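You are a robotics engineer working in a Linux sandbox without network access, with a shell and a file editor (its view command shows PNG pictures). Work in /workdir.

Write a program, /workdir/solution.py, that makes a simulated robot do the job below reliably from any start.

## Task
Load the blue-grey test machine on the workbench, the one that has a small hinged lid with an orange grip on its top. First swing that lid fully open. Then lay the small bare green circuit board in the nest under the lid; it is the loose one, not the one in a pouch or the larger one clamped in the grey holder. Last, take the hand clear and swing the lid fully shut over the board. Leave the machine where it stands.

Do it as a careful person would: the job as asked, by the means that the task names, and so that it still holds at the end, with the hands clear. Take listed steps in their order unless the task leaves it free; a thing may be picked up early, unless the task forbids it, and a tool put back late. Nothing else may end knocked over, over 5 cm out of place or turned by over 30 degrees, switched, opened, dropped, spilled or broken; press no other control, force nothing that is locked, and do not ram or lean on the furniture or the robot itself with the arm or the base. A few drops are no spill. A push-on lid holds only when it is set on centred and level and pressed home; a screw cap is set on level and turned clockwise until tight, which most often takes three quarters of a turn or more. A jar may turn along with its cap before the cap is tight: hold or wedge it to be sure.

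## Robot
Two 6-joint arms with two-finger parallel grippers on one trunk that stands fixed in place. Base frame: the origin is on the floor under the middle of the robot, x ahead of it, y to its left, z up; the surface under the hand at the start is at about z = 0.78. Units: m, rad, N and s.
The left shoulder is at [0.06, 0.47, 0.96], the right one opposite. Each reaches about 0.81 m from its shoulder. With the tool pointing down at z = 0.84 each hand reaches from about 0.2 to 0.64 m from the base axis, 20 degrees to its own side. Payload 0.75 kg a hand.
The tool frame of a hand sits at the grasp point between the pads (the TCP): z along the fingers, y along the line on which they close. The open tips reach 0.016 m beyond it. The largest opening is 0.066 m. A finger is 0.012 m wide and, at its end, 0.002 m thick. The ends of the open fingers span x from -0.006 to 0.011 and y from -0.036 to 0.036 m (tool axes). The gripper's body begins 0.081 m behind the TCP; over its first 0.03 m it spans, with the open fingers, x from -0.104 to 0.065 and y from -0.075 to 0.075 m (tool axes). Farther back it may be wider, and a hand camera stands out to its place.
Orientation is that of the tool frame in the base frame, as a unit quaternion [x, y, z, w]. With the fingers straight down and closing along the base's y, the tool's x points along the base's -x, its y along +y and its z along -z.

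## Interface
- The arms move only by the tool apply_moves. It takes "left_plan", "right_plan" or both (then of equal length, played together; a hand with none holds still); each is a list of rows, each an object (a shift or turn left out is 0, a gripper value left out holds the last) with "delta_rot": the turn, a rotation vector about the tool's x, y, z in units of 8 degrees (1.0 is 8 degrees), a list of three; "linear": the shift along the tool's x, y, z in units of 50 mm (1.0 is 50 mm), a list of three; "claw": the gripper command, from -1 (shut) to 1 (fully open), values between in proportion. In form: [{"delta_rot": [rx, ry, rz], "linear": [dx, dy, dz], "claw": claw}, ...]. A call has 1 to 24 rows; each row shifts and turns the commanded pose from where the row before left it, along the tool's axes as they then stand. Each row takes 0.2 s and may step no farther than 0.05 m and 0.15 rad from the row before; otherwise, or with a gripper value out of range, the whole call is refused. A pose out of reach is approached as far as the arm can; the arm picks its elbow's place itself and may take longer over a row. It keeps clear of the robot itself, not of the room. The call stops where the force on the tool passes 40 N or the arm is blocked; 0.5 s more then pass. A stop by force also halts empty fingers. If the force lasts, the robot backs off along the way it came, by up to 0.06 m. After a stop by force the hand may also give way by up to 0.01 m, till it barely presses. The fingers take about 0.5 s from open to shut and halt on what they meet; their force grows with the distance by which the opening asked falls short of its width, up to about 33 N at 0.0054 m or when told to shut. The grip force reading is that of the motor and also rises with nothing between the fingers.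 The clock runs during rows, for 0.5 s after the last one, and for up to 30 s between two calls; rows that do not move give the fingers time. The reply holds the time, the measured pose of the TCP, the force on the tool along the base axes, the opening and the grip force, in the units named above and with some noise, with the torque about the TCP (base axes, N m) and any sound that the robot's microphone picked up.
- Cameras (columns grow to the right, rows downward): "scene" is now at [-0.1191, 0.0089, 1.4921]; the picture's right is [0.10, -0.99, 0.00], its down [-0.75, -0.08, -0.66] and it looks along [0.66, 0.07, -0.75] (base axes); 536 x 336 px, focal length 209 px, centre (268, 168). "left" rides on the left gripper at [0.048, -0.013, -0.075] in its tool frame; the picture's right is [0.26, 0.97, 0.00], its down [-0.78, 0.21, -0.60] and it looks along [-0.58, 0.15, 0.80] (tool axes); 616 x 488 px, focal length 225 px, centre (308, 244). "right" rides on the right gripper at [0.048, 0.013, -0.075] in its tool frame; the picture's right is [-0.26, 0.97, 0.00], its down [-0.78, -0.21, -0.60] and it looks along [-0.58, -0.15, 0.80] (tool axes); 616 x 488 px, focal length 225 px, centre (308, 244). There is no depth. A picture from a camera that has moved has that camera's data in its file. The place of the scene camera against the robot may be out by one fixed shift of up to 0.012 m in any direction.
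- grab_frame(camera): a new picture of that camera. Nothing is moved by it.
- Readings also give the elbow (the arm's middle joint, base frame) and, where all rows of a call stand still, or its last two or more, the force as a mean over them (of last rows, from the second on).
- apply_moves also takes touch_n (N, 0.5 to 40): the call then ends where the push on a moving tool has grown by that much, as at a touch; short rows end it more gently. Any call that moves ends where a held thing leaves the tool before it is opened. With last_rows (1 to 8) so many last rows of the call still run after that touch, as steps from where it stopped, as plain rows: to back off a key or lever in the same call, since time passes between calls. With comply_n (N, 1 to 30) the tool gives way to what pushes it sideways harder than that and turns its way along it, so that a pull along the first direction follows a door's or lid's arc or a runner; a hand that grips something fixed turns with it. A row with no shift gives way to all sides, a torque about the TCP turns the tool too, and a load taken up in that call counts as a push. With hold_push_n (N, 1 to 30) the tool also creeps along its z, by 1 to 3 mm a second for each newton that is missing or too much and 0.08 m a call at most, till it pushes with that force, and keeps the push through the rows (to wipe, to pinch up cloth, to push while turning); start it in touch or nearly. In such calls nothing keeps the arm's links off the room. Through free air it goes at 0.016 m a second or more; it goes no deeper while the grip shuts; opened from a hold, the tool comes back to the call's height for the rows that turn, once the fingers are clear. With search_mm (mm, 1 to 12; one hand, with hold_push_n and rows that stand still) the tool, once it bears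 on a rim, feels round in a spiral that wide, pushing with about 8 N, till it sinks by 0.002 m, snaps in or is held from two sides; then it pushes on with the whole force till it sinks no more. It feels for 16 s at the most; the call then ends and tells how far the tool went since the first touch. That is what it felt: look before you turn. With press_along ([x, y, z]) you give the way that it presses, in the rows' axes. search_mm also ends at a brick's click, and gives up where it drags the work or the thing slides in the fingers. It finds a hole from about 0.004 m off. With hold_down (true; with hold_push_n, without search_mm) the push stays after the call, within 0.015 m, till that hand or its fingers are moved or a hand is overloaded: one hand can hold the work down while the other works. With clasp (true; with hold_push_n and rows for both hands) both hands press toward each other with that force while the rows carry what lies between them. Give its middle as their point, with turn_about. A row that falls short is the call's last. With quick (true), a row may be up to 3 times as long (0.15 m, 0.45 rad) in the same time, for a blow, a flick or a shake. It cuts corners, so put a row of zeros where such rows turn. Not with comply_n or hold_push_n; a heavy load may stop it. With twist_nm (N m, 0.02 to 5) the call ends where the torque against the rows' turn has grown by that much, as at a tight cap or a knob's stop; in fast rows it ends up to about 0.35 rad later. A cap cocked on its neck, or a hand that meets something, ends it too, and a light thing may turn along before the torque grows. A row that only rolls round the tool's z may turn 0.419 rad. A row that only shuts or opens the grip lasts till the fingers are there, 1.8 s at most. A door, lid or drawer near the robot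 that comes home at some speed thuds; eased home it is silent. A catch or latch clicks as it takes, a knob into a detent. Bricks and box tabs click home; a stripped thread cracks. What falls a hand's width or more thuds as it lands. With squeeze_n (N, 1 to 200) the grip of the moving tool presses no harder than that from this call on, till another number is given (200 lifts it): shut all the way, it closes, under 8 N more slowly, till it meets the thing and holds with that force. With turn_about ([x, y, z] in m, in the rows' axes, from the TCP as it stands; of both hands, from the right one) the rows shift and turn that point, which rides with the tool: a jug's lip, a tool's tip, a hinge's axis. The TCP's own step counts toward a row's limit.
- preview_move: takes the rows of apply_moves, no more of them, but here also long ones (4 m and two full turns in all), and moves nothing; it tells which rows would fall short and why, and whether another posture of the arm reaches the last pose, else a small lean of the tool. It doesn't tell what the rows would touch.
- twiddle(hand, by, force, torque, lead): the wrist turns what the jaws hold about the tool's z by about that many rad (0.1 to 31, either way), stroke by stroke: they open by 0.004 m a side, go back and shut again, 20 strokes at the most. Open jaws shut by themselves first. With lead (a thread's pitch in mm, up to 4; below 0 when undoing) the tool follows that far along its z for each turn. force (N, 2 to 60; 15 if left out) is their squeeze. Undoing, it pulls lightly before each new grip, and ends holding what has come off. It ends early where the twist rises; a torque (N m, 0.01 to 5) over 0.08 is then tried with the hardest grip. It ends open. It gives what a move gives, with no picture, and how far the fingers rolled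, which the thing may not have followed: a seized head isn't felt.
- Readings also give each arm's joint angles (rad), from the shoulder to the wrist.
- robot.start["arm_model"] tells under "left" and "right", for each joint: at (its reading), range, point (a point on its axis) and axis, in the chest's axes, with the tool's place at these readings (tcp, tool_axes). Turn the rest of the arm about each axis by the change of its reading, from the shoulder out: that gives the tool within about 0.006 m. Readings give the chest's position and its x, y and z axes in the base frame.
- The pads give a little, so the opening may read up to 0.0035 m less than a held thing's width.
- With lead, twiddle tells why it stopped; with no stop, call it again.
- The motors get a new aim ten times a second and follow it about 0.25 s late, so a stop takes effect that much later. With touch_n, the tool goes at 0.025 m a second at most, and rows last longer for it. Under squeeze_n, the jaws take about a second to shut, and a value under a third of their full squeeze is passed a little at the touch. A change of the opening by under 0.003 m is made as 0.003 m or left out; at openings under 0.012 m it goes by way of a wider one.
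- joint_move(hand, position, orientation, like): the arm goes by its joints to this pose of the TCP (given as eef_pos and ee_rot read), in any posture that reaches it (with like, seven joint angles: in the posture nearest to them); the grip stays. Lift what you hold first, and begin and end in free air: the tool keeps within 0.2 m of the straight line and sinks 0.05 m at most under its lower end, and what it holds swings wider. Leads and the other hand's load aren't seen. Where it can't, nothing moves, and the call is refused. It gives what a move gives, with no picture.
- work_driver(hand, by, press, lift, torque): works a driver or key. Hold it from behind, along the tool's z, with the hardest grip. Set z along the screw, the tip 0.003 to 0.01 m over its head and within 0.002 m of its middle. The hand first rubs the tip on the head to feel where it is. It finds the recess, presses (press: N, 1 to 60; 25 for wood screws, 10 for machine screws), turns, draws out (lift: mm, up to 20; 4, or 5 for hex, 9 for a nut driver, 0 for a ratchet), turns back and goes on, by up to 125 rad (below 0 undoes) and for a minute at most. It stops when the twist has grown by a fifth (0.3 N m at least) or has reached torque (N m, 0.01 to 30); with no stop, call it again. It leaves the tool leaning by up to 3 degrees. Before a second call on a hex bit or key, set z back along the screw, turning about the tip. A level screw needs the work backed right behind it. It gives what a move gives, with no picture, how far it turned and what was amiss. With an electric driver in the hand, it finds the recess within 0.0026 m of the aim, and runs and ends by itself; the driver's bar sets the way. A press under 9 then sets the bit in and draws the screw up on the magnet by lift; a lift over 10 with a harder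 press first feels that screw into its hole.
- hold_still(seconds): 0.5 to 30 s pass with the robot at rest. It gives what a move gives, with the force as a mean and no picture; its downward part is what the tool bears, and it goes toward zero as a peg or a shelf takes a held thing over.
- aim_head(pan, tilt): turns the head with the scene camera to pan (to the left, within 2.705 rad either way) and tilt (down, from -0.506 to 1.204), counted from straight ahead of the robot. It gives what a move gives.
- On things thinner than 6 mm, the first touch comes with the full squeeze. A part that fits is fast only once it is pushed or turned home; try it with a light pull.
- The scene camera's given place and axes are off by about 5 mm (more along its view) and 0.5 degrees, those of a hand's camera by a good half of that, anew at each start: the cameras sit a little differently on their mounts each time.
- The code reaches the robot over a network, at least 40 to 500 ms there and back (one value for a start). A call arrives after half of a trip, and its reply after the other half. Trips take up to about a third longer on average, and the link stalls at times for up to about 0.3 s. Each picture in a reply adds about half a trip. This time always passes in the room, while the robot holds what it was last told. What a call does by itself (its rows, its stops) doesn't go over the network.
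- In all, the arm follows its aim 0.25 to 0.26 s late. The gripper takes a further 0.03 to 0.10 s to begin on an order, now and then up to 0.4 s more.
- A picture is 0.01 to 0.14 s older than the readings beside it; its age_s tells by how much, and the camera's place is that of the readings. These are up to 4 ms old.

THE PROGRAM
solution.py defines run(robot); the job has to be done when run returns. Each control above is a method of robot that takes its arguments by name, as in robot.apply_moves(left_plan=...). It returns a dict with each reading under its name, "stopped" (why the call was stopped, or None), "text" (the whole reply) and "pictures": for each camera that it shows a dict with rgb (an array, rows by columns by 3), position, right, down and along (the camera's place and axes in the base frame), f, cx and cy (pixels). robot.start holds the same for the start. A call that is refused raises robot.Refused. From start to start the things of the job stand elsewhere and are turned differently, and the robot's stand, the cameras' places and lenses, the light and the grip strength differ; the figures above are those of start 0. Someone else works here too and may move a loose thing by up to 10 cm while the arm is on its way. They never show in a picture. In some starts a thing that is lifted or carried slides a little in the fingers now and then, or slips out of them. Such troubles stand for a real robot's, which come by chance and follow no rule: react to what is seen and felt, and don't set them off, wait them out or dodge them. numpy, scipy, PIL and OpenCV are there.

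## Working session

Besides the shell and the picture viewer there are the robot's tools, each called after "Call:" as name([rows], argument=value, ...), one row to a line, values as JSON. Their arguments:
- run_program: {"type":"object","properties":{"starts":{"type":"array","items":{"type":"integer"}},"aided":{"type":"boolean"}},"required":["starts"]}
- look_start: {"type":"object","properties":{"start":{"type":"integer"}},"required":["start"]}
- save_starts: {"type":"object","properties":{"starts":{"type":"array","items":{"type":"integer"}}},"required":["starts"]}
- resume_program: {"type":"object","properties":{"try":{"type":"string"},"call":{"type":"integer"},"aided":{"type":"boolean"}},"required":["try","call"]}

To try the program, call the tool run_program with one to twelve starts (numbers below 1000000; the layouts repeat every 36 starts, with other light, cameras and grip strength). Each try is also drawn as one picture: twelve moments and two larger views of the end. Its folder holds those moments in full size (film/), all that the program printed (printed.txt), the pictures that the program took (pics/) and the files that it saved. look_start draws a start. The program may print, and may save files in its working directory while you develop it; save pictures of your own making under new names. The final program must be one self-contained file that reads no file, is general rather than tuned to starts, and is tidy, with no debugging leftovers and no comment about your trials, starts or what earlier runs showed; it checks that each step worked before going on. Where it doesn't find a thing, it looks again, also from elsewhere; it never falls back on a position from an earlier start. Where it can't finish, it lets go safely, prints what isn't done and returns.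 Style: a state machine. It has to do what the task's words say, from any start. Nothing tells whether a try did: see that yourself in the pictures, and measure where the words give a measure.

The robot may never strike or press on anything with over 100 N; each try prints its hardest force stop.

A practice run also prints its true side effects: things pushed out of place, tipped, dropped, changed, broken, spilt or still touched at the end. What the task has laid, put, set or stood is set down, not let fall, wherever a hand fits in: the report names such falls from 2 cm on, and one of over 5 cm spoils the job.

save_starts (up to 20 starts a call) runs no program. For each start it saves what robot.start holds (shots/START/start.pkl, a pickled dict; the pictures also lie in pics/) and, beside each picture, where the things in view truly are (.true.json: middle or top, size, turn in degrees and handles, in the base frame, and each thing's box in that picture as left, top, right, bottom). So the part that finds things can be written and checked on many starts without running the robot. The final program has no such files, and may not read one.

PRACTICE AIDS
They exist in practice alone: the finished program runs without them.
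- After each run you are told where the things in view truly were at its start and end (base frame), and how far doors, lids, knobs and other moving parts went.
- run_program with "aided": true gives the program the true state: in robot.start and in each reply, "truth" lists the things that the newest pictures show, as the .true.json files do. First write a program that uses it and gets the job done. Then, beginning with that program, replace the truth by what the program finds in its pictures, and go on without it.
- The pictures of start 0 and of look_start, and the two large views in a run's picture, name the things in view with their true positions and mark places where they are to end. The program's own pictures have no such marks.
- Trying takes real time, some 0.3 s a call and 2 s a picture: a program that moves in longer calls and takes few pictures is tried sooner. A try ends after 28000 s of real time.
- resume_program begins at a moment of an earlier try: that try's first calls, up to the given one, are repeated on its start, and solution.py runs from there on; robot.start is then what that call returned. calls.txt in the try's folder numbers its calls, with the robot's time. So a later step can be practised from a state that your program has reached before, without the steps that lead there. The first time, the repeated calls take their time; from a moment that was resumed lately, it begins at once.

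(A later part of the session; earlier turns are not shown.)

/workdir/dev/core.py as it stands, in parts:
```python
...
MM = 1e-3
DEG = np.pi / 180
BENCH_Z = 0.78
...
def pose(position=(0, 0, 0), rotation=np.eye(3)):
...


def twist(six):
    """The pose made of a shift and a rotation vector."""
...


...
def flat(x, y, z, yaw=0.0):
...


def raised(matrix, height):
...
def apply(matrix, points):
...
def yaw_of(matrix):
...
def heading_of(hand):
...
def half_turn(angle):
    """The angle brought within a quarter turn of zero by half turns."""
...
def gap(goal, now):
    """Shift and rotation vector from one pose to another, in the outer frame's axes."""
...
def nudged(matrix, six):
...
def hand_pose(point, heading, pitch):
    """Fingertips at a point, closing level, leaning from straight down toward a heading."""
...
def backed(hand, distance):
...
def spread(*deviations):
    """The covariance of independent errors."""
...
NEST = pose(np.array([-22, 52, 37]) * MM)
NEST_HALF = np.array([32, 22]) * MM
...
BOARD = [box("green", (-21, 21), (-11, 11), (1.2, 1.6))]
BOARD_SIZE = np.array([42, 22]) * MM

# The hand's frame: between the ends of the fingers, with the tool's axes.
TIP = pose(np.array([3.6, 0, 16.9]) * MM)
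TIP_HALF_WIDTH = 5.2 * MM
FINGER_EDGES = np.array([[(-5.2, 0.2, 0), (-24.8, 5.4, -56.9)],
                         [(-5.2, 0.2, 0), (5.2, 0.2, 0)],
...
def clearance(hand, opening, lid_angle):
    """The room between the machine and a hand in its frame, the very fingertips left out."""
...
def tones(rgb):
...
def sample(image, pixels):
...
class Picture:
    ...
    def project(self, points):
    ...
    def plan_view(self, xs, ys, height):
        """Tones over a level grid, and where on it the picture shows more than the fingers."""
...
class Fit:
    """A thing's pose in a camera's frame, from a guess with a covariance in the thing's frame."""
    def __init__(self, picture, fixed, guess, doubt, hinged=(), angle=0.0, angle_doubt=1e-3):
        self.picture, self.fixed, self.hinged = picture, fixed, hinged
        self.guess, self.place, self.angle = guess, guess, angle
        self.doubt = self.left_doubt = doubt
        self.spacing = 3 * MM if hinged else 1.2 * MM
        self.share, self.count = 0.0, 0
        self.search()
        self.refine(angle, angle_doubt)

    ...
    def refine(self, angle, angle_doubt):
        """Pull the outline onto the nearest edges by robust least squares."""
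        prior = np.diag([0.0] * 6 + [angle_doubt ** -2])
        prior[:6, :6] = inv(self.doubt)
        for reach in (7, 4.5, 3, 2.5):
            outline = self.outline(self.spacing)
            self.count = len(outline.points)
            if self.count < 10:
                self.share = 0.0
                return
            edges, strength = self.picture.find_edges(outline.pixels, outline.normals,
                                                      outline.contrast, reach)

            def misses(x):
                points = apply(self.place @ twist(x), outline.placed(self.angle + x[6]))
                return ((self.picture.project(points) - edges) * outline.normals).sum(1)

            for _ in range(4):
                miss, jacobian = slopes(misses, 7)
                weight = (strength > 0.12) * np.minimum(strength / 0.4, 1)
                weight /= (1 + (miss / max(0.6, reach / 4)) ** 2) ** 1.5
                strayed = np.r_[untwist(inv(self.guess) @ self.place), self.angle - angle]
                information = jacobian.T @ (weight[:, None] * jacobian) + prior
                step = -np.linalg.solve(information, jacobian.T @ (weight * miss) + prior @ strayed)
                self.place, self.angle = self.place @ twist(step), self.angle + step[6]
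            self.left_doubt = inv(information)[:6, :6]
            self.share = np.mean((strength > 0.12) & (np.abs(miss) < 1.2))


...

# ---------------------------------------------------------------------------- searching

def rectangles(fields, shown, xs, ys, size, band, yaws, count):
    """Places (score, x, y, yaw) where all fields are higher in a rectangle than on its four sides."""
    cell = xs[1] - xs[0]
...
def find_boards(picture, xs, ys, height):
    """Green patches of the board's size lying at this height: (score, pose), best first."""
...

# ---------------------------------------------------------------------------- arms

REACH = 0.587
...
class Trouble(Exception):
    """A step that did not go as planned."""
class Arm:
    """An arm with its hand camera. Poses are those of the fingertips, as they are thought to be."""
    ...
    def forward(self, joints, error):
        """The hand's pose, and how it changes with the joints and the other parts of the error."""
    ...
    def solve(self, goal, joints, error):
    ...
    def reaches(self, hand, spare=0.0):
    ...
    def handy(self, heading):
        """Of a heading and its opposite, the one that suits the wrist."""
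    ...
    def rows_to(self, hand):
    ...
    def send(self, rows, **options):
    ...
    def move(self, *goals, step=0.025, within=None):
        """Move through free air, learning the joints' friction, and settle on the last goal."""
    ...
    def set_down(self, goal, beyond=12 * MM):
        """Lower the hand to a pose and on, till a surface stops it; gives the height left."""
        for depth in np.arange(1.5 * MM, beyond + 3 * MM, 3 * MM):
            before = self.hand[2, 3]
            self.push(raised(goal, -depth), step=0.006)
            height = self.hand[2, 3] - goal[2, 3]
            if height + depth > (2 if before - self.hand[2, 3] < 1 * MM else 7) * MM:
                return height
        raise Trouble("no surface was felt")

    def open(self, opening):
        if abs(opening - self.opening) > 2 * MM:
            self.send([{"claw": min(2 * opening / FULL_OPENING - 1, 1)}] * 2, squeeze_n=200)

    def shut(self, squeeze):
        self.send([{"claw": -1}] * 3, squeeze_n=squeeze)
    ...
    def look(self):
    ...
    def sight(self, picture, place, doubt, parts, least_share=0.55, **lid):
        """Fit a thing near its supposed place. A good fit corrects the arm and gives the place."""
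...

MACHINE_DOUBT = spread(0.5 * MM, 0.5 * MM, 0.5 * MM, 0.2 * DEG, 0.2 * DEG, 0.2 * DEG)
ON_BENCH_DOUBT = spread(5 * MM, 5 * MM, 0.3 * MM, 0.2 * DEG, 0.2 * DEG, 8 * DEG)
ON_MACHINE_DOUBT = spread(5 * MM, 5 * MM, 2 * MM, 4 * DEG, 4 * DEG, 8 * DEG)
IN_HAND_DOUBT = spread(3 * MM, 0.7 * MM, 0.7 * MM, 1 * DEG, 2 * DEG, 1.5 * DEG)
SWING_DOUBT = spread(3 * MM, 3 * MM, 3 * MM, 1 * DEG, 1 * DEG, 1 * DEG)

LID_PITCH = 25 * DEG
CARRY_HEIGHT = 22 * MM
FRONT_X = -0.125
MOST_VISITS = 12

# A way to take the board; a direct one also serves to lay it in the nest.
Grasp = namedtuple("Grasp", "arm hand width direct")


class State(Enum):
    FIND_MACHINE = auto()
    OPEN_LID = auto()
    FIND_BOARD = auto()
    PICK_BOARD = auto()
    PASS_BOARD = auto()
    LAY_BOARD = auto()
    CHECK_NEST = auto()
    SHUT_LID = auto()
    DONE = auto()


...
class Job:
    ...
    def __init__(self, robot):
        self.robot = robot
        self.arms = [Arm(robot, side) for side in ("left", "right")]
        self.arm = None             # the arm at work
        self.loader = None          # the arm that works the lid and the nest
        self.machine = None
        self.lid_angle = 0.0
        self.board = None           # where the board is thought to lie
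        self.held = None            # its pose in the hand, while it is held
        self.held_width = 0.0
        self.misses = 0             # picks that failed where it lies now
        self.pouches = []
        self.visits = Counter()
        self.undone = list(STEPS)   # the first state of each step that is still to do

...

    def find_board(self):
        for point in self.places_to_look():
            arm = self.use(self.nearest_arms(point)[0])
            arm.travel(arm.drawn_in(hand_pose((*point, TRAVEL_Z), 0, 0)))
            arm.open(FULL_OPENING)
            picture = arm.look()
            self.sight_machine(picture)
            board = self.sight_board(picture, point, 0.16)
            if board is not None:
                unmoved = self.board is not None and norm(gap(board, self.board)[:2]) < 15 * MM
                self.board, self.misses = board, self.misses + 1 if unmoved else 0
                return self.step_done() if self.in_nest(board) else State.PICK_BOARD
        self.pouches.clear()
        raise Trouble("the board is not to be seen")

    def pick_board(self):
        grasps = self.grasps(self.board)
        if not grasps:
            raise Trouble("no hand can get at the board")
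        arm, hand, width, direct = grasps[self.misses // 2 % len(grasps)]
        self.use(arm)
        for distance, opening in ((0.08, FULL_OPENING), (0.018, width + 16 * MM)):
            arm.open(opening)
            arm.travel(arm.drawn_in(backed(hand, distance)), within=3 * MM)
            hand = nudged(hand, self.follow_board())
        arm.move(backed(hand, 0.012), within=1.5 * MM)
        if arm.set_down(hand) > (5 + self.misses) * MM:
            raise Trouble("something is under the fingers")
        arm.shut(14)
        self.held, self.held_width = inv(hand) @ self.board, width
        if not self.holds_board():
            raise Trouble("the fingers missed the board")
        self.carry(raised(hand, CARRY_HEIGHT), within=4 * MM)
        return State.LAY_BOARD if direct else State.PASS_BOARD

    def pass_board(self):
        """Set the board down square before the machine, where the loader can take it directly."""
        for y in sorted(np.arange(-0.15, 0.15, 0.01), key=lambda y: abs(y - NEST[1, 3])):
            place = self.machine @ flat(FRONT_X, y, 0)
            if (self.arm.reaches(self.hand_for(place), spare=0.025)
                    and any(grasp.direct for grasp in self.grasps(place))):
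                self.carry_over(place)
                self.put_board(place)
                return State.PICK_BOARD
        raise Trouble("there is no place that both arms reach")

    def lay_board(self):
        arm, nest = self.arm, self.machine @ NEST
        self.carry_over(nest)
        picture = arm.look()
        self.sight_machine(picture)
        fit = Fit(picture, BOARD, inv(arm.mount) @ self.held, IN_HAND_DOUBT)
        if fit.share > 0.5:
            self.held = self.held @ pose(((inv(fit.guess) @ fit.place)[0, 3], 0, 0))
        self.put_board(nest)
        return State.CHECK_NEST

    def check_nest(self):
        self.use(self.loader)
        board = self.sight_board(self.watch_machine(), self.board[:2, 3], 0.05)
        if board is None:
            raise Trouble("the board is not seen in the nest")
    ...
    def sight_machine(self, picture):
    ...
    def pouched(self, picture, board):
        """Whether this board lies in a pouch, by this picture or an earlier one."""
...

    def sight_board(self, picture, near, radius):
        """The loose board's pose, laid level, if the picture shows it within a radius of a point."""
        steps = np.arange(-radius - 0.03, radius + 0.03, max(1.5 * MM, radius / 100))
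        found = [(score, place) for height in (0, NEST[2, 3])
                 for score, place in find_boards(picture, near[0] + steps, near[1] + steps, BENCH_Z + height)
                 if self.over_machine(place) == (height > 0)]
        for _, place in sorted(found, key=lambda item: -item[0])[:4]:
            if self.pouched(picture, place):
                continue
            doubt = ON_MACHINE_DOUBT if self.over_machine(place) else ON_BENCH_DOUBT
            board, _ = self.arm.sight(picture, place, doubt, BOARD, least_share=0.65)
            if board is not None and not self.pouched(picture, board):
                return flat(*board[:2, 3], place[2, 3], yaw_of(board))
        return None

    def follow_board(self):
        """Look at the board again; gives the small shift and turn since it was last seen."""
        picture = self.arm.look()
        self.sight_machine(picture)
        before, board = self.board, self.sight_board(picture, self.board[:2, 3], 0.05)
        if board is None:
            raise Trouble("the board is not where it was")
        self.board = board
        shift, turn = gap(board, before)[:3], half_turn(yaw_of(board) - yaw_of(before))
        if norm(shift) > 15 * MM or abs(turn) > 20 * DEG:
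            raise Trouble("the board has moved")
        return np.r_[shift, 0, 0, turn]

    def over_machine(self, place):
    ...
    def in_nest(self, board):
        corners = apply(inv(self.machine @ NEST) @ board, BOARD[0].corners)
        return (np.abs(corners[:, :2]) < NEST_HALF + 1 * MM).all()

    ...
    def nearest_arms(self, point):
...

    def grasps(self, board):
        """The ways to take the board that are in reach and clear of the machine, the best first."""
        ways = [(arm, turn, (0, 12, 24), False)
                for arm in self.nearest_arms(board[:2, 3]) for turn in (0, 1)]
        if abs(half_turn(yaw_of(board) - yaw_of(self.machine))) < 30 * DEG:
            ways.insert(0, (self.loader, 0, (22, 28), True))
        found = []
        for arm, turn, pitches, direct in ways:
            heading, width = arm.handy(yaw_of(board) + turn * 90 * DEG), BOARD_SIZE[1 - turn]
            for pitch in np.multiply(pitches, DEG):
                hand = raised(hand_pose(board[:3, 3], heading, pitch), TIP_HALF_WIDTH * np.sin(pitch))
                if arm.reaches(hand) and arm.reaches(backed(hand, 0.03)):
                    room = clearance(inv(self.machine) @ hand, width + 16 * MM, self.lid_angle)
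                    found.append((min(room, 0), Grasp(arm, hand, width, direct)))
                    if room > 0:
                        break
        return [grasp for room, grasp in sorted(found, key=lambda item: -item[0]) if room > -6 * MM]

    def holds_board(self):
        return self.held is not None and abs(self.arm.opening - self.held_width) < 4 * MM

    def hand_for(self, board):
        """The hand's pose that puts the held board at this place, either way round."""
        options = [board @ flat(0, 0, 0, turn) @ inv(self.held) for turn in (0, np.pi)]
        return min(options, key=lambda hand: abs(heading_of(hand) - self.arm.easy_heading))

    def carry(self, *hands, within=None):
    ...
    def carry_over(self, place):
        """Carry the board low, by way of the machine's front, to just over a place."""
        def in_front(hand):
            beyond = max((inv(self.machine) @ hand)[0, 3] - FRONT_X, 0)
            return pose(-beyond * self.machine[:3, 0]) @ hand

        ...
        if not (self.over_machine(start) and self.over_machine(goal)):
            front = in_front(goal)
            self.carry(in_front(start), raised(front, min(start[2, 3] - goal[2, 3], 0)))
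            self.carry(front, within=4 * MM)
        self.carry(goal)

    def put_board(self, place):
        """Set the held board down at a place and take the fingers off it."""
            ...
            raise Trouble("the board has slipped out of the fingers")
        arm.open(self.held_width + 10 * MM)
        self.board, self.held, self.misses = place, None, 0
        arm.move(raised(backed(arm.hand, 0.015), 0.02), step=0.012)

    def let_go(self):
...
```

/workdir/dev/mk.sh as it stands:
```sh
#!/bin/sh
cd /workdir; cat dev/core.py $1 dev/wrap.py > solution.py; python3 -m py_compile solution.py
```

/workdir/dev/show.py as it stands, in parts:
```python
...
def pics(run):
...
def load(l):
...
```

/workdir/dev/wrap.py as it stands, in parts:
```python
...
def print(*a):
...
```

```bash
cd /workdir; cat > dev/t9.py <<'E'
import sys,pickle,glob; sys.path.insert(0,'dev')
from core import *
np.set_printoptions(precision=2,suppress=True,linewidth=200)
st=pickle.load(open(sorted(glob.glob('shots/*/start.pkl'))[0],'rb'))
class R: start=st
print(np.array(st['arm_model']['left']['range']).T, np.array(st['arm_model']['right']['range']).T)
a=Arm(R,'left')
def path(goal):
    j=a.joints; h=a.hand; way=gap(goal,h)
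    for t in np.linspace(0,1,30): j=a.solve(nudged(h,way*t),j,a.error)
    return j
for x in (0.26,0.31):
  for y in (0.06,0.12,0.2):
    for hd in (-90,-120):
      out=[]
      for p in (-38,0,52):
        g=hand_pose((x,y,0.785),hd*DEG,p*DEG)
        try: out.append((a.reaches(g),path(g)[1:]))
        except Trouble: out.append(None)
      print(x,y,hd,*out)
E
python3 dev/t9.py
cat > dev/t10.py <<'E'
"""middle greenness of all fitted boards"""
import sys,glob,pickle; sys.path.insert(0,'dev')
from show import *
rows=[]
for run in sorted(glob.glob('runs/01[3-9]_*')):
    try: P=pics(run); log=pickle.load(open(run+'/log.pkl','rb'))
    except Exception as e: print(run,'skip'); continue
    for f in log:
        if f['kind']=='fit' and not f['machine'] and f['share']>0.6 and f['n'] in P:
            l=P[f['n']]; p=load(l); t=l['truth'].get('radio module')
            g=np.array([(x,y,1.6) for x in np.linspace(-18,18,25) for y in np.linspace(-9,9,13)])*MM
            G=tones(sample(p.rgb,p.project(apply(f['place'],g))[None]))[0,:,2]
            mid=(np.abs(g[:,:2])<3.1*MM).all(1)
            rows.append((np.median(G[mid])/np.percentile(G,70),np.median(G[mid]),np.percentile(G,70),run[5:],f['n'],round(f['share'],2),t['tilt'] if t else None))
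rows.sort(reverse=True)
for r in rows[:40]: print('%.2f %.2f %.2f'%r[:3],*r[3:])
print(len(rows)); print([('%.2f'%r[0],r[3],r[4]) for r in rows if r[6] and r[6]>100 and r[0]<0.7])
E
python3 dev/t10.py
```

```text
[[-3.05 -1.82  0.    0.03 -3.05 -1.83 -3.05]
 [ 3.05  1.22  0.    3.11  3.05  2.2   3.05]] [[-3.05 -1.82  0.    0.03 -3.05 -1.83 -3.05]
 [ 3.05  1.22  0.    3.11  3.05  2.2   3.05]]
0.26 0.06 -90 (np.True_, array([ 1.11,  0.76, -0.23,  1.9 , -0.36])) (np.True_, array([ 0.59,  1.61, -0.  ,  0.95, -0.45])) (np.True_, array([ 0.49,  2.24,  2.12,  0.63, -2.7 ]))
0.26 0.06 -120 (np.True_, array([ 0.94,  1.11, -0.44,  1.61, -0.67])) (np.True_, array([ 0.58,  1.61, -0.  ,  0.95, -0.97])) (np.True_, array([ 0.61,  1.94,  1.32,  0.91, -2.39]))
0.26 0.12 -90 (np.True_, array([ 0.87,  1.24, -0.24,  1.66, -0.33])) (np.True_, array([ 0.45,  1.86, -0.  ,  0.83, -0.52])) (np.True_, array([ 0.43,  2.4 ,  2.07,  0.73, -2.8 ]))
0.26 0.12 -120 (np.True_, array([ 0.76,  1.47, -0.46,  1.43, -0.61])) (np.True_, array([ 0.45,  1.86, -0.  ,  0.83, -1.04])) (np.True_, array([ 0.55,  2.1 ,  1.29,  0.95, -2.52]))
0.26 0.2 -90 (np.True_, array([ 0.67,  1.65, -0.28,  1.44, -0.33])) (np.True_, array([ 0.29,  2.14, -0.  ,  0.71, -0.63])) (np.True_, array([ 0.38,  2.57,  1.89,  0.83, -2.91]))
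0.26 0.2 -120 (np.True_, array([ 0.57,  1.85, -0.51,  1.24, -0.55])) (np.True_, array([ 0.29,  2.15, -0.  ,  0.7 , -1.15])) (np.True_, array([ 0.49,  2.25,  1.18,  1.01, -2.67]))
0.31 0.06 -90 (np.False_, array([ 1.26,  0.45, -0.29,  2.03, -0.48])) (np.True_, array([ 0.65,  1.48, -0.  ,  1.01, -0.54])) (np.True_, array([ 0.54,  2.11,  1.9 ,  0.64, -2.54]))
0.31 0.06 -120 (np.True_, array([ 0.99,  0.99, -0.48,  1.62, -0.77])) (np.True_, array([ 0.65,  1.49, -0.  ,  1.  , -1.06])) (np.True_, array([ 0.69,  1.77,  1.2 ,  0.99, -2.3 ]))
0.31 0.12 -90 (np.True_, array([ 0.95,  1.09, -0.29,  1.71, -0.43])) (np.True_, array([ 0.52,  1.74, -0.  ,  0.89, -0.62])) (np.True_, array([ 0.48,  2.26,  1.86,  0.73, -2.65]))
0.31 0.12 -120 (np.True_, array([ 0.8 ,  1.38, -0.51,  1.43, -0.7 ])) (np.True_, array([ 0.51,  1.74, -0.  ,  0.89, -1.14])) (np.True_, array([ 0.62,  1.92,  1.17,  1.02, -2.42]))
0.31 0.2 -90 (np.True_, array([ 0.73,  1.52, -0.33,  1.48, -0.42])) (np.True_, array([ 0.37,  2.01, -0.  ,  0.76, -0.74])) (np.True_, array([ 0.43,  2.4 ,  1.7 ,  0.83, -2.76]))
0.31 0.2 -120 (np.True_, array([ 0.61,  1.77, -0.56,  1.24, -0.64])) (np.True_, array([ 0.36,  2.02, -0.  ,  0.76, -1.26])) (np.True_, array([ 0.56,  2.07,  1.08,  1.08, -2.56]))
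1.13 0.42 0.38 017_start11 86 0.93 0
1.09 0.46 0.42 016_start47 52 0.95 None
1.06 0.64 0.60 016_start45 86 0.63 None
1.05 0.37 0.35 017_start11 83 0.94 0
1.04 0.25 0.24 013_start24 75 0.83 0
1.02 0.45 0.44 016_start47 55 0.95 None
1.02 0.39 0.38 016_start45 75 0.95 None
1.02 0.42 0.41 013_start24 64 0.94 0
1.01 0.29 0.29 015_start16 154 0.88 150
1.00 0.48 0.48 015_start16 141 0.71 150
0.99 0.26 0.27 015_start16 176 0.89 150
0.99 0.40 0.41 017_start13 83 0.98 0
0.99 0.29 0.29 016_start58 53 0.87 None
0.99 0.40 0.40 017_start22 72 0.94 0
0.99 0.33 0.33 015_start4 59 0.9 0
0.99 0.44 0.45 015_start21 75 0.94 0
0.98 0.35 0.36 017_start22 69 0.98 0
0.98 0.34 0.35 017_start9 57 0.93 0
0.98 0.31 0.32 015_start16 116 0.95 150
0.97 0.43 0.44 013_start5 55 0.95 0
0.97 0.31 0.32 015_start16 95 0.99 150
0.97 0.26 0.27 015_start16 165 0.9 150
0.97 0.30 0.31 016_start49 54 0.95 None
0.97 0.30 0.31 015_start16 90 0.95 150
0.96 0.31 0.32 015_start16 100 0.96 150
0.96 0.31 0.32 015_start16 109 0.95 150
0.95 0.31 0.33 017_start3 71 0.9 0
0.95 0.41 0.43 017_start13 86 0.93 0
0.94 0.34 0.36 017_start3 98 0.94 0
0.93 0.28 0.30 015_start16 187 0.88 150
0.93 0.21 0.23 015_start16 118 0.65 150
0.92 0.28 0.30 016_start56 65 0.88 None
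0.89 0.33 0.37 017_start22 93 0.9 0
0.87 0.29 0.33 016_start49 51 0.97 None
0.87 0.34 0.39 017_start11 43 0.97 0
0.85 0.26 0.30 013_start5 67 0.66 1
0.84 0.33 0.40 017_start20 59 0.92 0
0.83 0.35 0.43 013_start5 52 0.96 0
0.81 0.31 0.39 015_start14 63 0.9 0
0.78 0.25 0.31 015_start4 56 0.97 0
305
[('0.34', '015_start16', 121), ('0.27', '015_start16', 144)]
```

```bash
cd /workdir; sed -i 's/mid=(np.abs(g\[:,:2\])<3.1\*MM).all(1)/mid=(np.abs(g[:,:2])<(10.6*MM,6.1*MM)).all(1)/; s/np.median(G\[mid\])/np.percentile(G[mid],15)/g' dev/t10.py; python3 dev/t10.py | head -24;  python3 dev/t10.py | tail -1
```

```text
0.91 0.29 0.32 015_start16 116 0.95 150
0.91 0.28 0.31 015_start16 90 0.95 150
0.90 0.29 0.32 015_start16 95 0.99 150
0.90 0.29 0.32 015_start16 109 0.95 150
0.89 0.29 0.32 015_start16 100 0.96 150
0.89 0.24 0.27 015_start16 176 0.89 150
0.89 0.43 0.48 015_start16 141 0.71 150
0.88 0.26 0.30 015_start16 187 0.88 150
0.87 0.25 0.29 015_start16 154 0.88 150
0.86 0.23 0.27 015_start16 165 0.9 150
0.86 0.20 0.23 015_start16 118 0.65 150
0.32 0.20 0.60 016_start45 86 0.63 None
0.26 0.05 0.18 017_start22 88 0.96 0
0.22 0.08 0.35 017_start22 134 0.9 0
0.22 0.06 0.30 017_start9 28 0.87 0
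0.22 0.07 0.30 013_start5 67 0.66 1
0.21 0.08 0.40 017_start22 72 0.94 0
0.20 0.07 0.36 017_start22 69 0.98 0
0.20 0.10 0.50 015_start16 144 0.66 150
0.18 0.07 0.41 017_start13 83 0.98 0
0.18 0.07 0.40 017_start11 56 0.99 0
0.17 0.06 0.34 017_start13 106 0.99 11
0.17 0.07 0.38 013_start0 98 1.0 0
0.16 0.07 0.43 017_start13 127 0.99 0
[('0.20', '015_start16', 144), ('0.00', '015_start16', 121)]
```

```bash
cd /workdir; cp dev/core.py dev/core_v4.py; python3 - <<'E'
s=open('dev/core.py').read()
def rep(a,b,n=1):
    global s
    assert s.count(a)==n,(a,s.count(a)); s=s.replace(a,b)
def between(a,b,new):
    global s
    i=s.index(a); j=s.index(b,i); s=s[:i]+new+s[j:]
rep('''BOARD_SIZE = np.array([42, 22]) * MM
''','''BOARD_SIZE = np.array([42, 22]) * MM

# Face up, the board lies flat. Face down, it leans on its capacitor, uphill along its x or its y.
LEANS = {None: pose(), 0: twist([0, 0, 5.5 * MM, 0, -15 * DEG, 0]),
         1: twist([0, 0, 5.5 * MM, 30 * DEG, 0, 0])}
''')
rep("        self.share, self.count = 0.0, 0\n","        self.share, self.count, self.misfit = 0.0, 0, np.inf\n")
rep('''            self.share = np.mean((strength > 0.12) & (np.abs(miss) < 1.2))
''','''            miss = np.where(strength > 0.12, np.abs(miss), np.inf)
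            self.share, self.misfit = np.mean(miss < 1.2), np.minimum(miss, 1.2).mean()
''')
rep('''# ---------------------------------------------------------------------------- arms
''','''def plain_green(picture, board):
    """Whether a board shows its plain underside rather than the metal can in its middle."""
    plan, _ = picture.plan_view(np.linspace(-18, 18, 25) * MM, np.linspace(-9, 9, 13) * MM, 0, board)
    green = plan[..., 2]
    return np.percentile(green[3:-3, 5:-5], 15) > 0.55 * np.percentile(green, 70)


def likeliest_lean(picture, board):
    """The level pose and the lean that best fit a face-down board."""
    def misfit(option):
        guess = inv(picture.camera) @ option[0] @ LEANS[option[1]]
        return Fit(picture, BOARD, guess, LEANING_DOUBT).misfit

    return min(itertools.product((board, board @ flat(0, 0, 0, np.pi)), (0, 1)), key=misfit)


# ---------------------------------------------------------------------------- arms
''')
rep('''    plan, _ = picture.plan_view(np.linspace(-18, 18, 25) * MM, np.linspace(-9, 9, 13) * MM, 0, board)
    green = plan[..., 2]
''','''    grid = np.mgrid[-18:18:25j, -9:9:13j, 2:3][..., 0].T * MM
    green = tones(sample(picture.rgb, picture.project(apply(inv(picture.camera) @ board, grid))))[..., 2]
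''')
rep('''            if height + depth > (2 if before - self.hand[2, 3] < 1 * MM else 7) * MM:
                return height
        raise Trouble("no surface was felt")
''','''            if height + depth > (2 if before - self.hand[2, 3] < 1 * MM else 7) * MM:
                self.ease()
                return height
        raise Trouble("no surface was felt")

    def ease(self):
        """Stop pressing: aim where the hand is, midway between the joints' leads."""
        self.send(self.rows_to(self.forward(self.joints + self.leads.mean(0), np.zeros(18))[0]))
''')
# doubts move up, next to the searches that use them
i=s.index("MACHINE_DOUBT = spread"); j=s.index("LID_PITCH = ")
block=s[i:j]; s=s[:i]+s[j:]
block=block.replace("IN_HAND_DOUBT =","LEANING_DOUBT = spread(4 * MM, 4 * MM, 1.5 * MM, 1.5 * DEG, 1.5 * DEG, 8 * DEG)\nIN_HAND_DOUBT =")
rep('''# ---------------------------------------------------------------------------- searching

''','''# ---------------------------------------------------------------------------- searching

# How far a thing may be from its supposed pose, in its own axes.
'''+block+"\n")
rep('''FRONT_X = -0.125
MOST_VISITS = 12

# A way to take the board; a direct one also serves to lay it in the nest.
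''','''FRONT_X = -0.125
TURNING_PLACE = (-0.15, 0.16)
TURNING_HEADING = -100 * DEG
TURNING_PITCHES = (-38, 56)
MOST_VISITS = 16

# A way to take the board; a direct one also serves to lay it in the nest, or to turn it face up.
''')
rep("    LAY_BOARD = auto()\n","    TURN_BOARD = auto()\n    LAY_BOARD = auto()\n")
rep('''        self.board = None           # where the board is thought to lie
''','''        self.board = None           # where the board is thought to lie, as a level pose
        self.lean = None            # how it leans from that pose, if it lies face down
        self.handled = False        # whether it has been in a hand, and so may have fallen
''')
rep('''    def find_board(self):
        for point''','''    def find_board(self):
        self.lean = None
        for point''')
rep('''        self.held, self.held_width = inv(hand) @ self.board, width
''','''        self.held, self.held_width, self.handled = inv(hand) @ self.board, width, True
''')
rep('''        return State.LAY_BOARD if direct else State.PASS_BOARD
''','''        if not direct:
            return State.PASS_BOARD
        return State.LAY_BOARD if self.lean is None else State.TURN_BOARD
''')
between("    def pass_board(","    def lay_board(",'''    def pass_board(self):
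        """Set the board down before the machine, where the loader can take it directly."""
        x, best_y, yaw = FRONT_X, NEST[1, 3], 0.0
        if self.lean is not None:
            x, best_y, yaw = *TURNING_PLACE, TURNING_HEADING - self.lean * 90 * DEG
        for y in sorted(np.arange(-0.15, 0.25, 0.01), key=lambda y: abs(y - best_y)):
            place = self.machine @ flat(x, y, 0, yaw)
            if (self.arm.reaches(self.hand_for(place), spare=0.025)
                    and any(grasp.direct for grasp in self.grasps(place))):
                self.carry_over(place)
                self.put_board(place)
                return State.PICK_BOARD if self.lean is None else State.FIND_BOARD
        raise Trouble("there is no place to pass the board on")

    def turn_board(self):
        """Tip the face-down board over its low edge, so far that it sinks face up when let go."""
        hand = self.arm.hand
        tipped = hand_pose(hand[:3, 3] + (0, 0, 0.01), heading_of(hand), TURNING_PITCHES[1] * DEG)
        self.carry(tipped)
        self.sight_machine(self.arm.look())
        low_edge = apply(tipped @ self.held @ LEANS[self.lean], BOARD[0].corners)[:, 2].min()
        self.carry(raised(tipped, BENCH_Z + 2 * MM - low_edge), within=1.5 * MM)
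        self.release_board(self.board)
        return State.FIND_BOARD

''')
between("    def sight_board(","    def follow_board(",'''    def sight_board(self, picture, near, radius):
        """The loose board's level pose, if it shows within a radius of a point; notes its lean."""
        steps = np.arange(-radius - 0.03, radius + 0.03, max(1.5 * MM, radius / 100))
        found = [(score, place) for height in (0, NEST[2, 3])
                 for score, place in find_boards(picture, near[0] + steps, near[1] + steps, BENCH_Z + height)
                 if self.over_machine(place) == (height > 0)]
        for _, place in sorted(found, key=lambda item: -item[0])[:4]:
            lean = None
            if self.handled and plain_green(picture, place):
                place, lean = likeliest_lean(picture, place)
            board = None if self.pouched(picture, place) else self.fit_board(picture, place, lean)
            if board is not None and not self.pouched(picture, board):
                self.lean = lean
                return board
        return None

    def fit_board(self, picture, place, lean):
        """The level pose of the board that lies about here with this lean, or None."""
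        doubt = ON_BENCH_DOUBT if lean is None else LEANING_DOUBT
        doubt = ON_MACHINE_DOUBT if self.over_machine(place) else doubt
        board, _ = self.arm.sight(picture, place @ LEANS[lean], doubt, BOARD, least_share=0.65)
        if board is None:
            return None
        board = board @ inv(LEANS[lean])
        return flat(*board[:2, 3], place[2, 3], yaw_of(board))

''')
rep('''        before, board = self.board, self.sight_board(picture, self.board[:2, 3], 0.05)
        if board is None:
            raise Trouble("the board is not where it was")
''','''        before, lean = self.board, self.lean
        if lean is None:
            board = self.sight_board(picture, before[:2, 3], 0.05)
        else:
            board = self.fit_board(picture, before, lean)
        if board is None or self.lean != lean:
            raise Trouble("the board is not where it was")
''')
rep('''        return (np.abs(corners[:, :2]) < NEST_HALF + 1 * MM).all()''','''        return self.lean is None and (np.abs(corners[:, :2]) < NEST_HALF + 1 * MM).all()''')
between("    def grasps(","    def holds_board(",'''    def approaches(self, board):
        """The arms, headings, pitches and widths with which the board might be taken."""
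        yaw, loader = yaw_of(board), self.loader
        if self.lean is not None:
            uphill, width = yaw + self.lean * 90 * DEG, BOARD_SIZE[1 - self.lean]
            if np.cos(uphill - yaw_of(self.machine) - TURNING_HEADING) > np.cos(15 * DEG):
                yield loader, uphill, TURNING_PITCHES[:1], width, True
            yield loader, half_turn(uphill), (0, 12, 24), width, False
            return
        if abs(half_turn(yaw - yaw_of(self.machine))) < 30 * DEG:
            yield loader, loader.handy(yaw), (22, 28), BOARD_SIZE[1], True
        for arm, turn in itertools.product(self.nearest_arms(board[:2, 3]), (0, 1)):
            yield arm, arm.handy(yaw + turn * 90 * DEG), (0, 12, 24), BOARD_SIZE[1 - turn], False

    def grasps(self, board):
        """The ways to take the board that are in reach and clear of the machine, the best first."""
        found = []
        for arm, heading, pitches, width, direct in self.approaches(board):
            for pitch in np.multiply(pitches, DEG):
                hand = raised(hand_pose(board[:3, 3], heading, pitch), TIP_HALF_WIDTH * abs(np.sin(pitch)))
                if arm.reaches(hand) and arm.reaches(backed(hand, 0.03)):
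                    room = clearance(inv(self.machine) @ hand, width + 16 * MM, self.lid_angle)
                    found.append((min(room, 0), Grasp(arm, hand, width, direct)))
                    if room > 0:
                        break
        return [grasp for room, grasp in sorted(found, key=lambda item: -item[0]) if room > -6 * MM]

''')
rep('''        """The hand's pose that puts the held board at this place, either way round."""
        options = [board @ flat(0, 0, 0, turn) @ inv(self.held) for turn in (0, np.pi)]
''','''        """The hand's pose that puts the held board at this place, if face up either way round."""
        turns = (0, np.pi) if self.lean is None else (0,)
        options = [board @ flat(0, 0, 0, turn) @ inv(self.held) for turn in turns]
''')
rep('''            self.carry(in_front(start), raised(front, min(start[2, 3] - goal[2, 3], 0)))
''','''            low = raised(front, min(start[2, 3] - goal[2, 3], 0))
            half_way = np.r_[gap(low, in_front(start))[:3], 0, 0, heading_of(low) - heading_of(start)] / 2
            self.carry(in_front(start), nudged(in_front(start), half_way), low)
''')
rep('''        arm.open(self.held_width + 10 * MM)
        self.board, self.held, self.misses = place, None, 0
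        arm.move(raised(backed(arm.hand, 0.015), 0.02), step=0.012)
''','''        self.release_board(place)

    def release_board(self, place):
        self.arm.open(self.held_width + 10 * MM)
        self.board, self.held, self.misses = place, None, 0
        self.arm.move(raised(backed(self.arm.hand, 0.015), 0.02), step=0.012)
''')
open('dev/core.py','w').write(s)
E
cat > dev/t11.py <<'E'
"""lean hypotheses on the face-down pictures of a run"""
import sys,glob,pickle; sys.path.insert(0,'dev')
from show import *
run='runs/'+sys.argv[1]; P=pics(run); log=pickle.load(open(run+'/log.pkl','rb'))
for n,l in sorted(P.items()):
    t=l['truth'].get('radio module')
    if not t or t['tilt']<100: continue
    p=load(l)
    for f in log:
        if f['kind']=='fit' and f['n']==n and f['machine'] and f['share']>.55 and f['count']>=80 and 0: pass
    c=np.array(t['centre']); st=np.arange(-.06,.06,.0015)
    fb=find_boards(p,c[0]+st,c[1]+st,BENCH_Z)
    if not fb: print(n,'no candidate'); continue
    sc,pl=fb[0]; out=[]
    for b,k in [(pl,None)]+list(itertools.product((pl,pl@flat(0,0,0,np.pi)),(0,1))):
        f=Fit(p,BOARD,inv(p.camera)@b@LEANS[k],LEANING_DOUBT); out.append('%s@%4.0f %.2f/%.2f'%(k,(yaw_of(b)/DEG+90*(k or 0)+180)%360-180,f.misfit,f.share))
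    print(n,l['side'],'z%.0f'%((l['camera'][2,3]-BENCH_Z)*1000),'sc %.2f'%sc,plain_green(p,pl),'true yaw',t['yaw']+90,t['tilt'],' | '.join(out))
E
python3 dev/t11.py 015_start16
```

```text
86 left z266 sc 0.35 True true yaw -43.0 150 None@ -42 0.78/0.52 | 0@ -42 0.85/0.47 | 1@  48 0.15/1.00 | 0@ 138 0.78/0.53 | 1@-132 0.69/0.68
90 left z261 sc 0.21 True true yaw -43.0 150 None@ -42 0.35/0.95 | 0@ -42 0.42/0.97 | 1@  48 0.13/0.99 | 0@ 138 0.55/0.80 | 1@-132 0.56/0.67
92 left z159 sc 0.04 False true yaw -43.0 150 None@ -66 0.94/0.28 | 0@ -66 0.97/0.25 | 1@  24 0.83/0.40 | 0@ 114 0.97/0.25 | 1@-156 1.00/0.21
95 left z264 sc 0.20 True true yaw -43.0 150 None@ -42 0.31/1.00 | 0@ -42 0.38/0.96 | 1@  48 0.09/0.99 | 0@ 138 0.54/0.81 | 1@-132 0.54/0.64
97 left z158 sc 0.03 False true yaw -43.0 150 None@ -66 0.93/0.30 | 0@ -66 0.98/0.23 | 1@  24 0.99/0.30 | 0@ 114 0.97/0.27 | 1@-156 0.98/0.21
100 left z260 sc 0.21 True true yaw -43.0 150 None@ -42 0.36/0.99 | 0@ -42 0.44/0.95 | 1@  48 0.11/0.99 | 0@ 138 0.56/0.80 | 1@-132 0.56/0.63
105 right z139 sc 0.23 True true yaw -43.0 150 None@ -42 0.64/0.57 | 0@ -42 0.69/0.57 | 1@  48 0.16/0.99 | 0@ 138 0.78/0.46 | 1@-132 0.61/0.57
109 left z261 sc 0.21 True true yaw -43.0 150 None@ -42 0.36/0.95 | 0@ -42 0.44/0.95 | 1@  48 0.10/0.99 | 0@ 138 0.55/0.78 | 1@-132 0.55/0.65
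112 right z141 sc 0.22 True true yaw -43.0 150 None@ -54 0.65/0.56 | 0@ -54 0.72/0.55 | 1@  36 0.21/0.99 | 0@ 126 0.90/0.37 | 1@-144 0.65/0.56
116 left z260 sc 0.20 True true yaw -43.0 150 None@ -42 0.33/0.95 | 0@ -42 0.42/0.95 | 1@  48 0.10/1.00 | 0@ 138 0.53/0.80 | 1@-132 0.54/0.64
118 left z172 sc 0.14 True true yaw -43.0 150 None@ -42 0.64/0.78 | 0@ -42 0.62/0.71 | 1@  48 0.13/1.00 | 0@ 138 0.80/0.53 | 1@-132 0.63/0.75
121 left z110 sc 0.09 False true yaw -43.0 150 None@ -42 0.46/0.72 | 0@ -42 0.67/0.57 | 1@  48 0.23/0.95 | 0@ 138 0.81/0.43 | 1@-132 1.01/0.25
141 left z143 sc 0.28 True true yaw -4.0 150 None@  -6 0.51/0.71 | 0@  -6 0.71/0.60 | 1@  84 0.13/0.99 | 0@ 174 0.73/0.55 | 1@ -96 0.98/0.32
144 left z85 sc 0.24 False true yaw -4.0 150 None@  -6 0.57/0.65 | 0@  -6 0.81/0.55 | 1@  84 0.22/0.97 | 0@ 174 0.72/0.55 | 1@ -96 0.96/0.39
154 no candidate
158 right z179 sc 0.22 True true yaw -14.0 150 None@ -30 0.54/0.70 | 0@ -30 0.58/0.57 | 1@  60 0.31/0.82 | 0@ 150 0.56/0.65 | 1@-120 0.94/0.30
161 no candidate
165 no candidate
169 right z178 sc 0.24 True true yaw -14.0 150 None@ -30 0.64/0.58 | 0@ -30 0.67/0.51 | 1@  60 0.43/0.80 | 0@ 150 0.59/0.61 | 1@-120 0.95/0.30
172 no candidate
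176 no candidate
180 right z177 sc 0.23 True true yaw -14.0 150 None@ -30 0.56/0.70 | 0@ -30 0.58/0.57 | 1@  60 0.38/0.82 | 0@ 150 0.56/0.66 | 1@-120 0.95/0.31
183 no candidate
187 no candidate
```

```bash
cd /workdir; wc -l dev/core.py dev/wrap.py dev/inject.py; cat dev/mk.sh; ls; ls runs | tail -20
```

```text
 1195 dev/core.py
   89 dev/wrap.py
   33 dev/inject.py
 1317 total
#!/bin/sh
cd /workdir; cat dev/core.py $1 dev/wrap.py > solution.py; python3 -m py_compile solution.py
__pycache__
dev
pics
runs
shots
solution.py
start0
v
015_start2
015_start21
015_start30
015_start4
016_start42
016_start45
016_start46
016_start47
016_start49
016_start56
016_start58
016_start59
017_start11
017_start13
017_start20
017_start22
017_start23
017_start3
017_start6
017_start9
```

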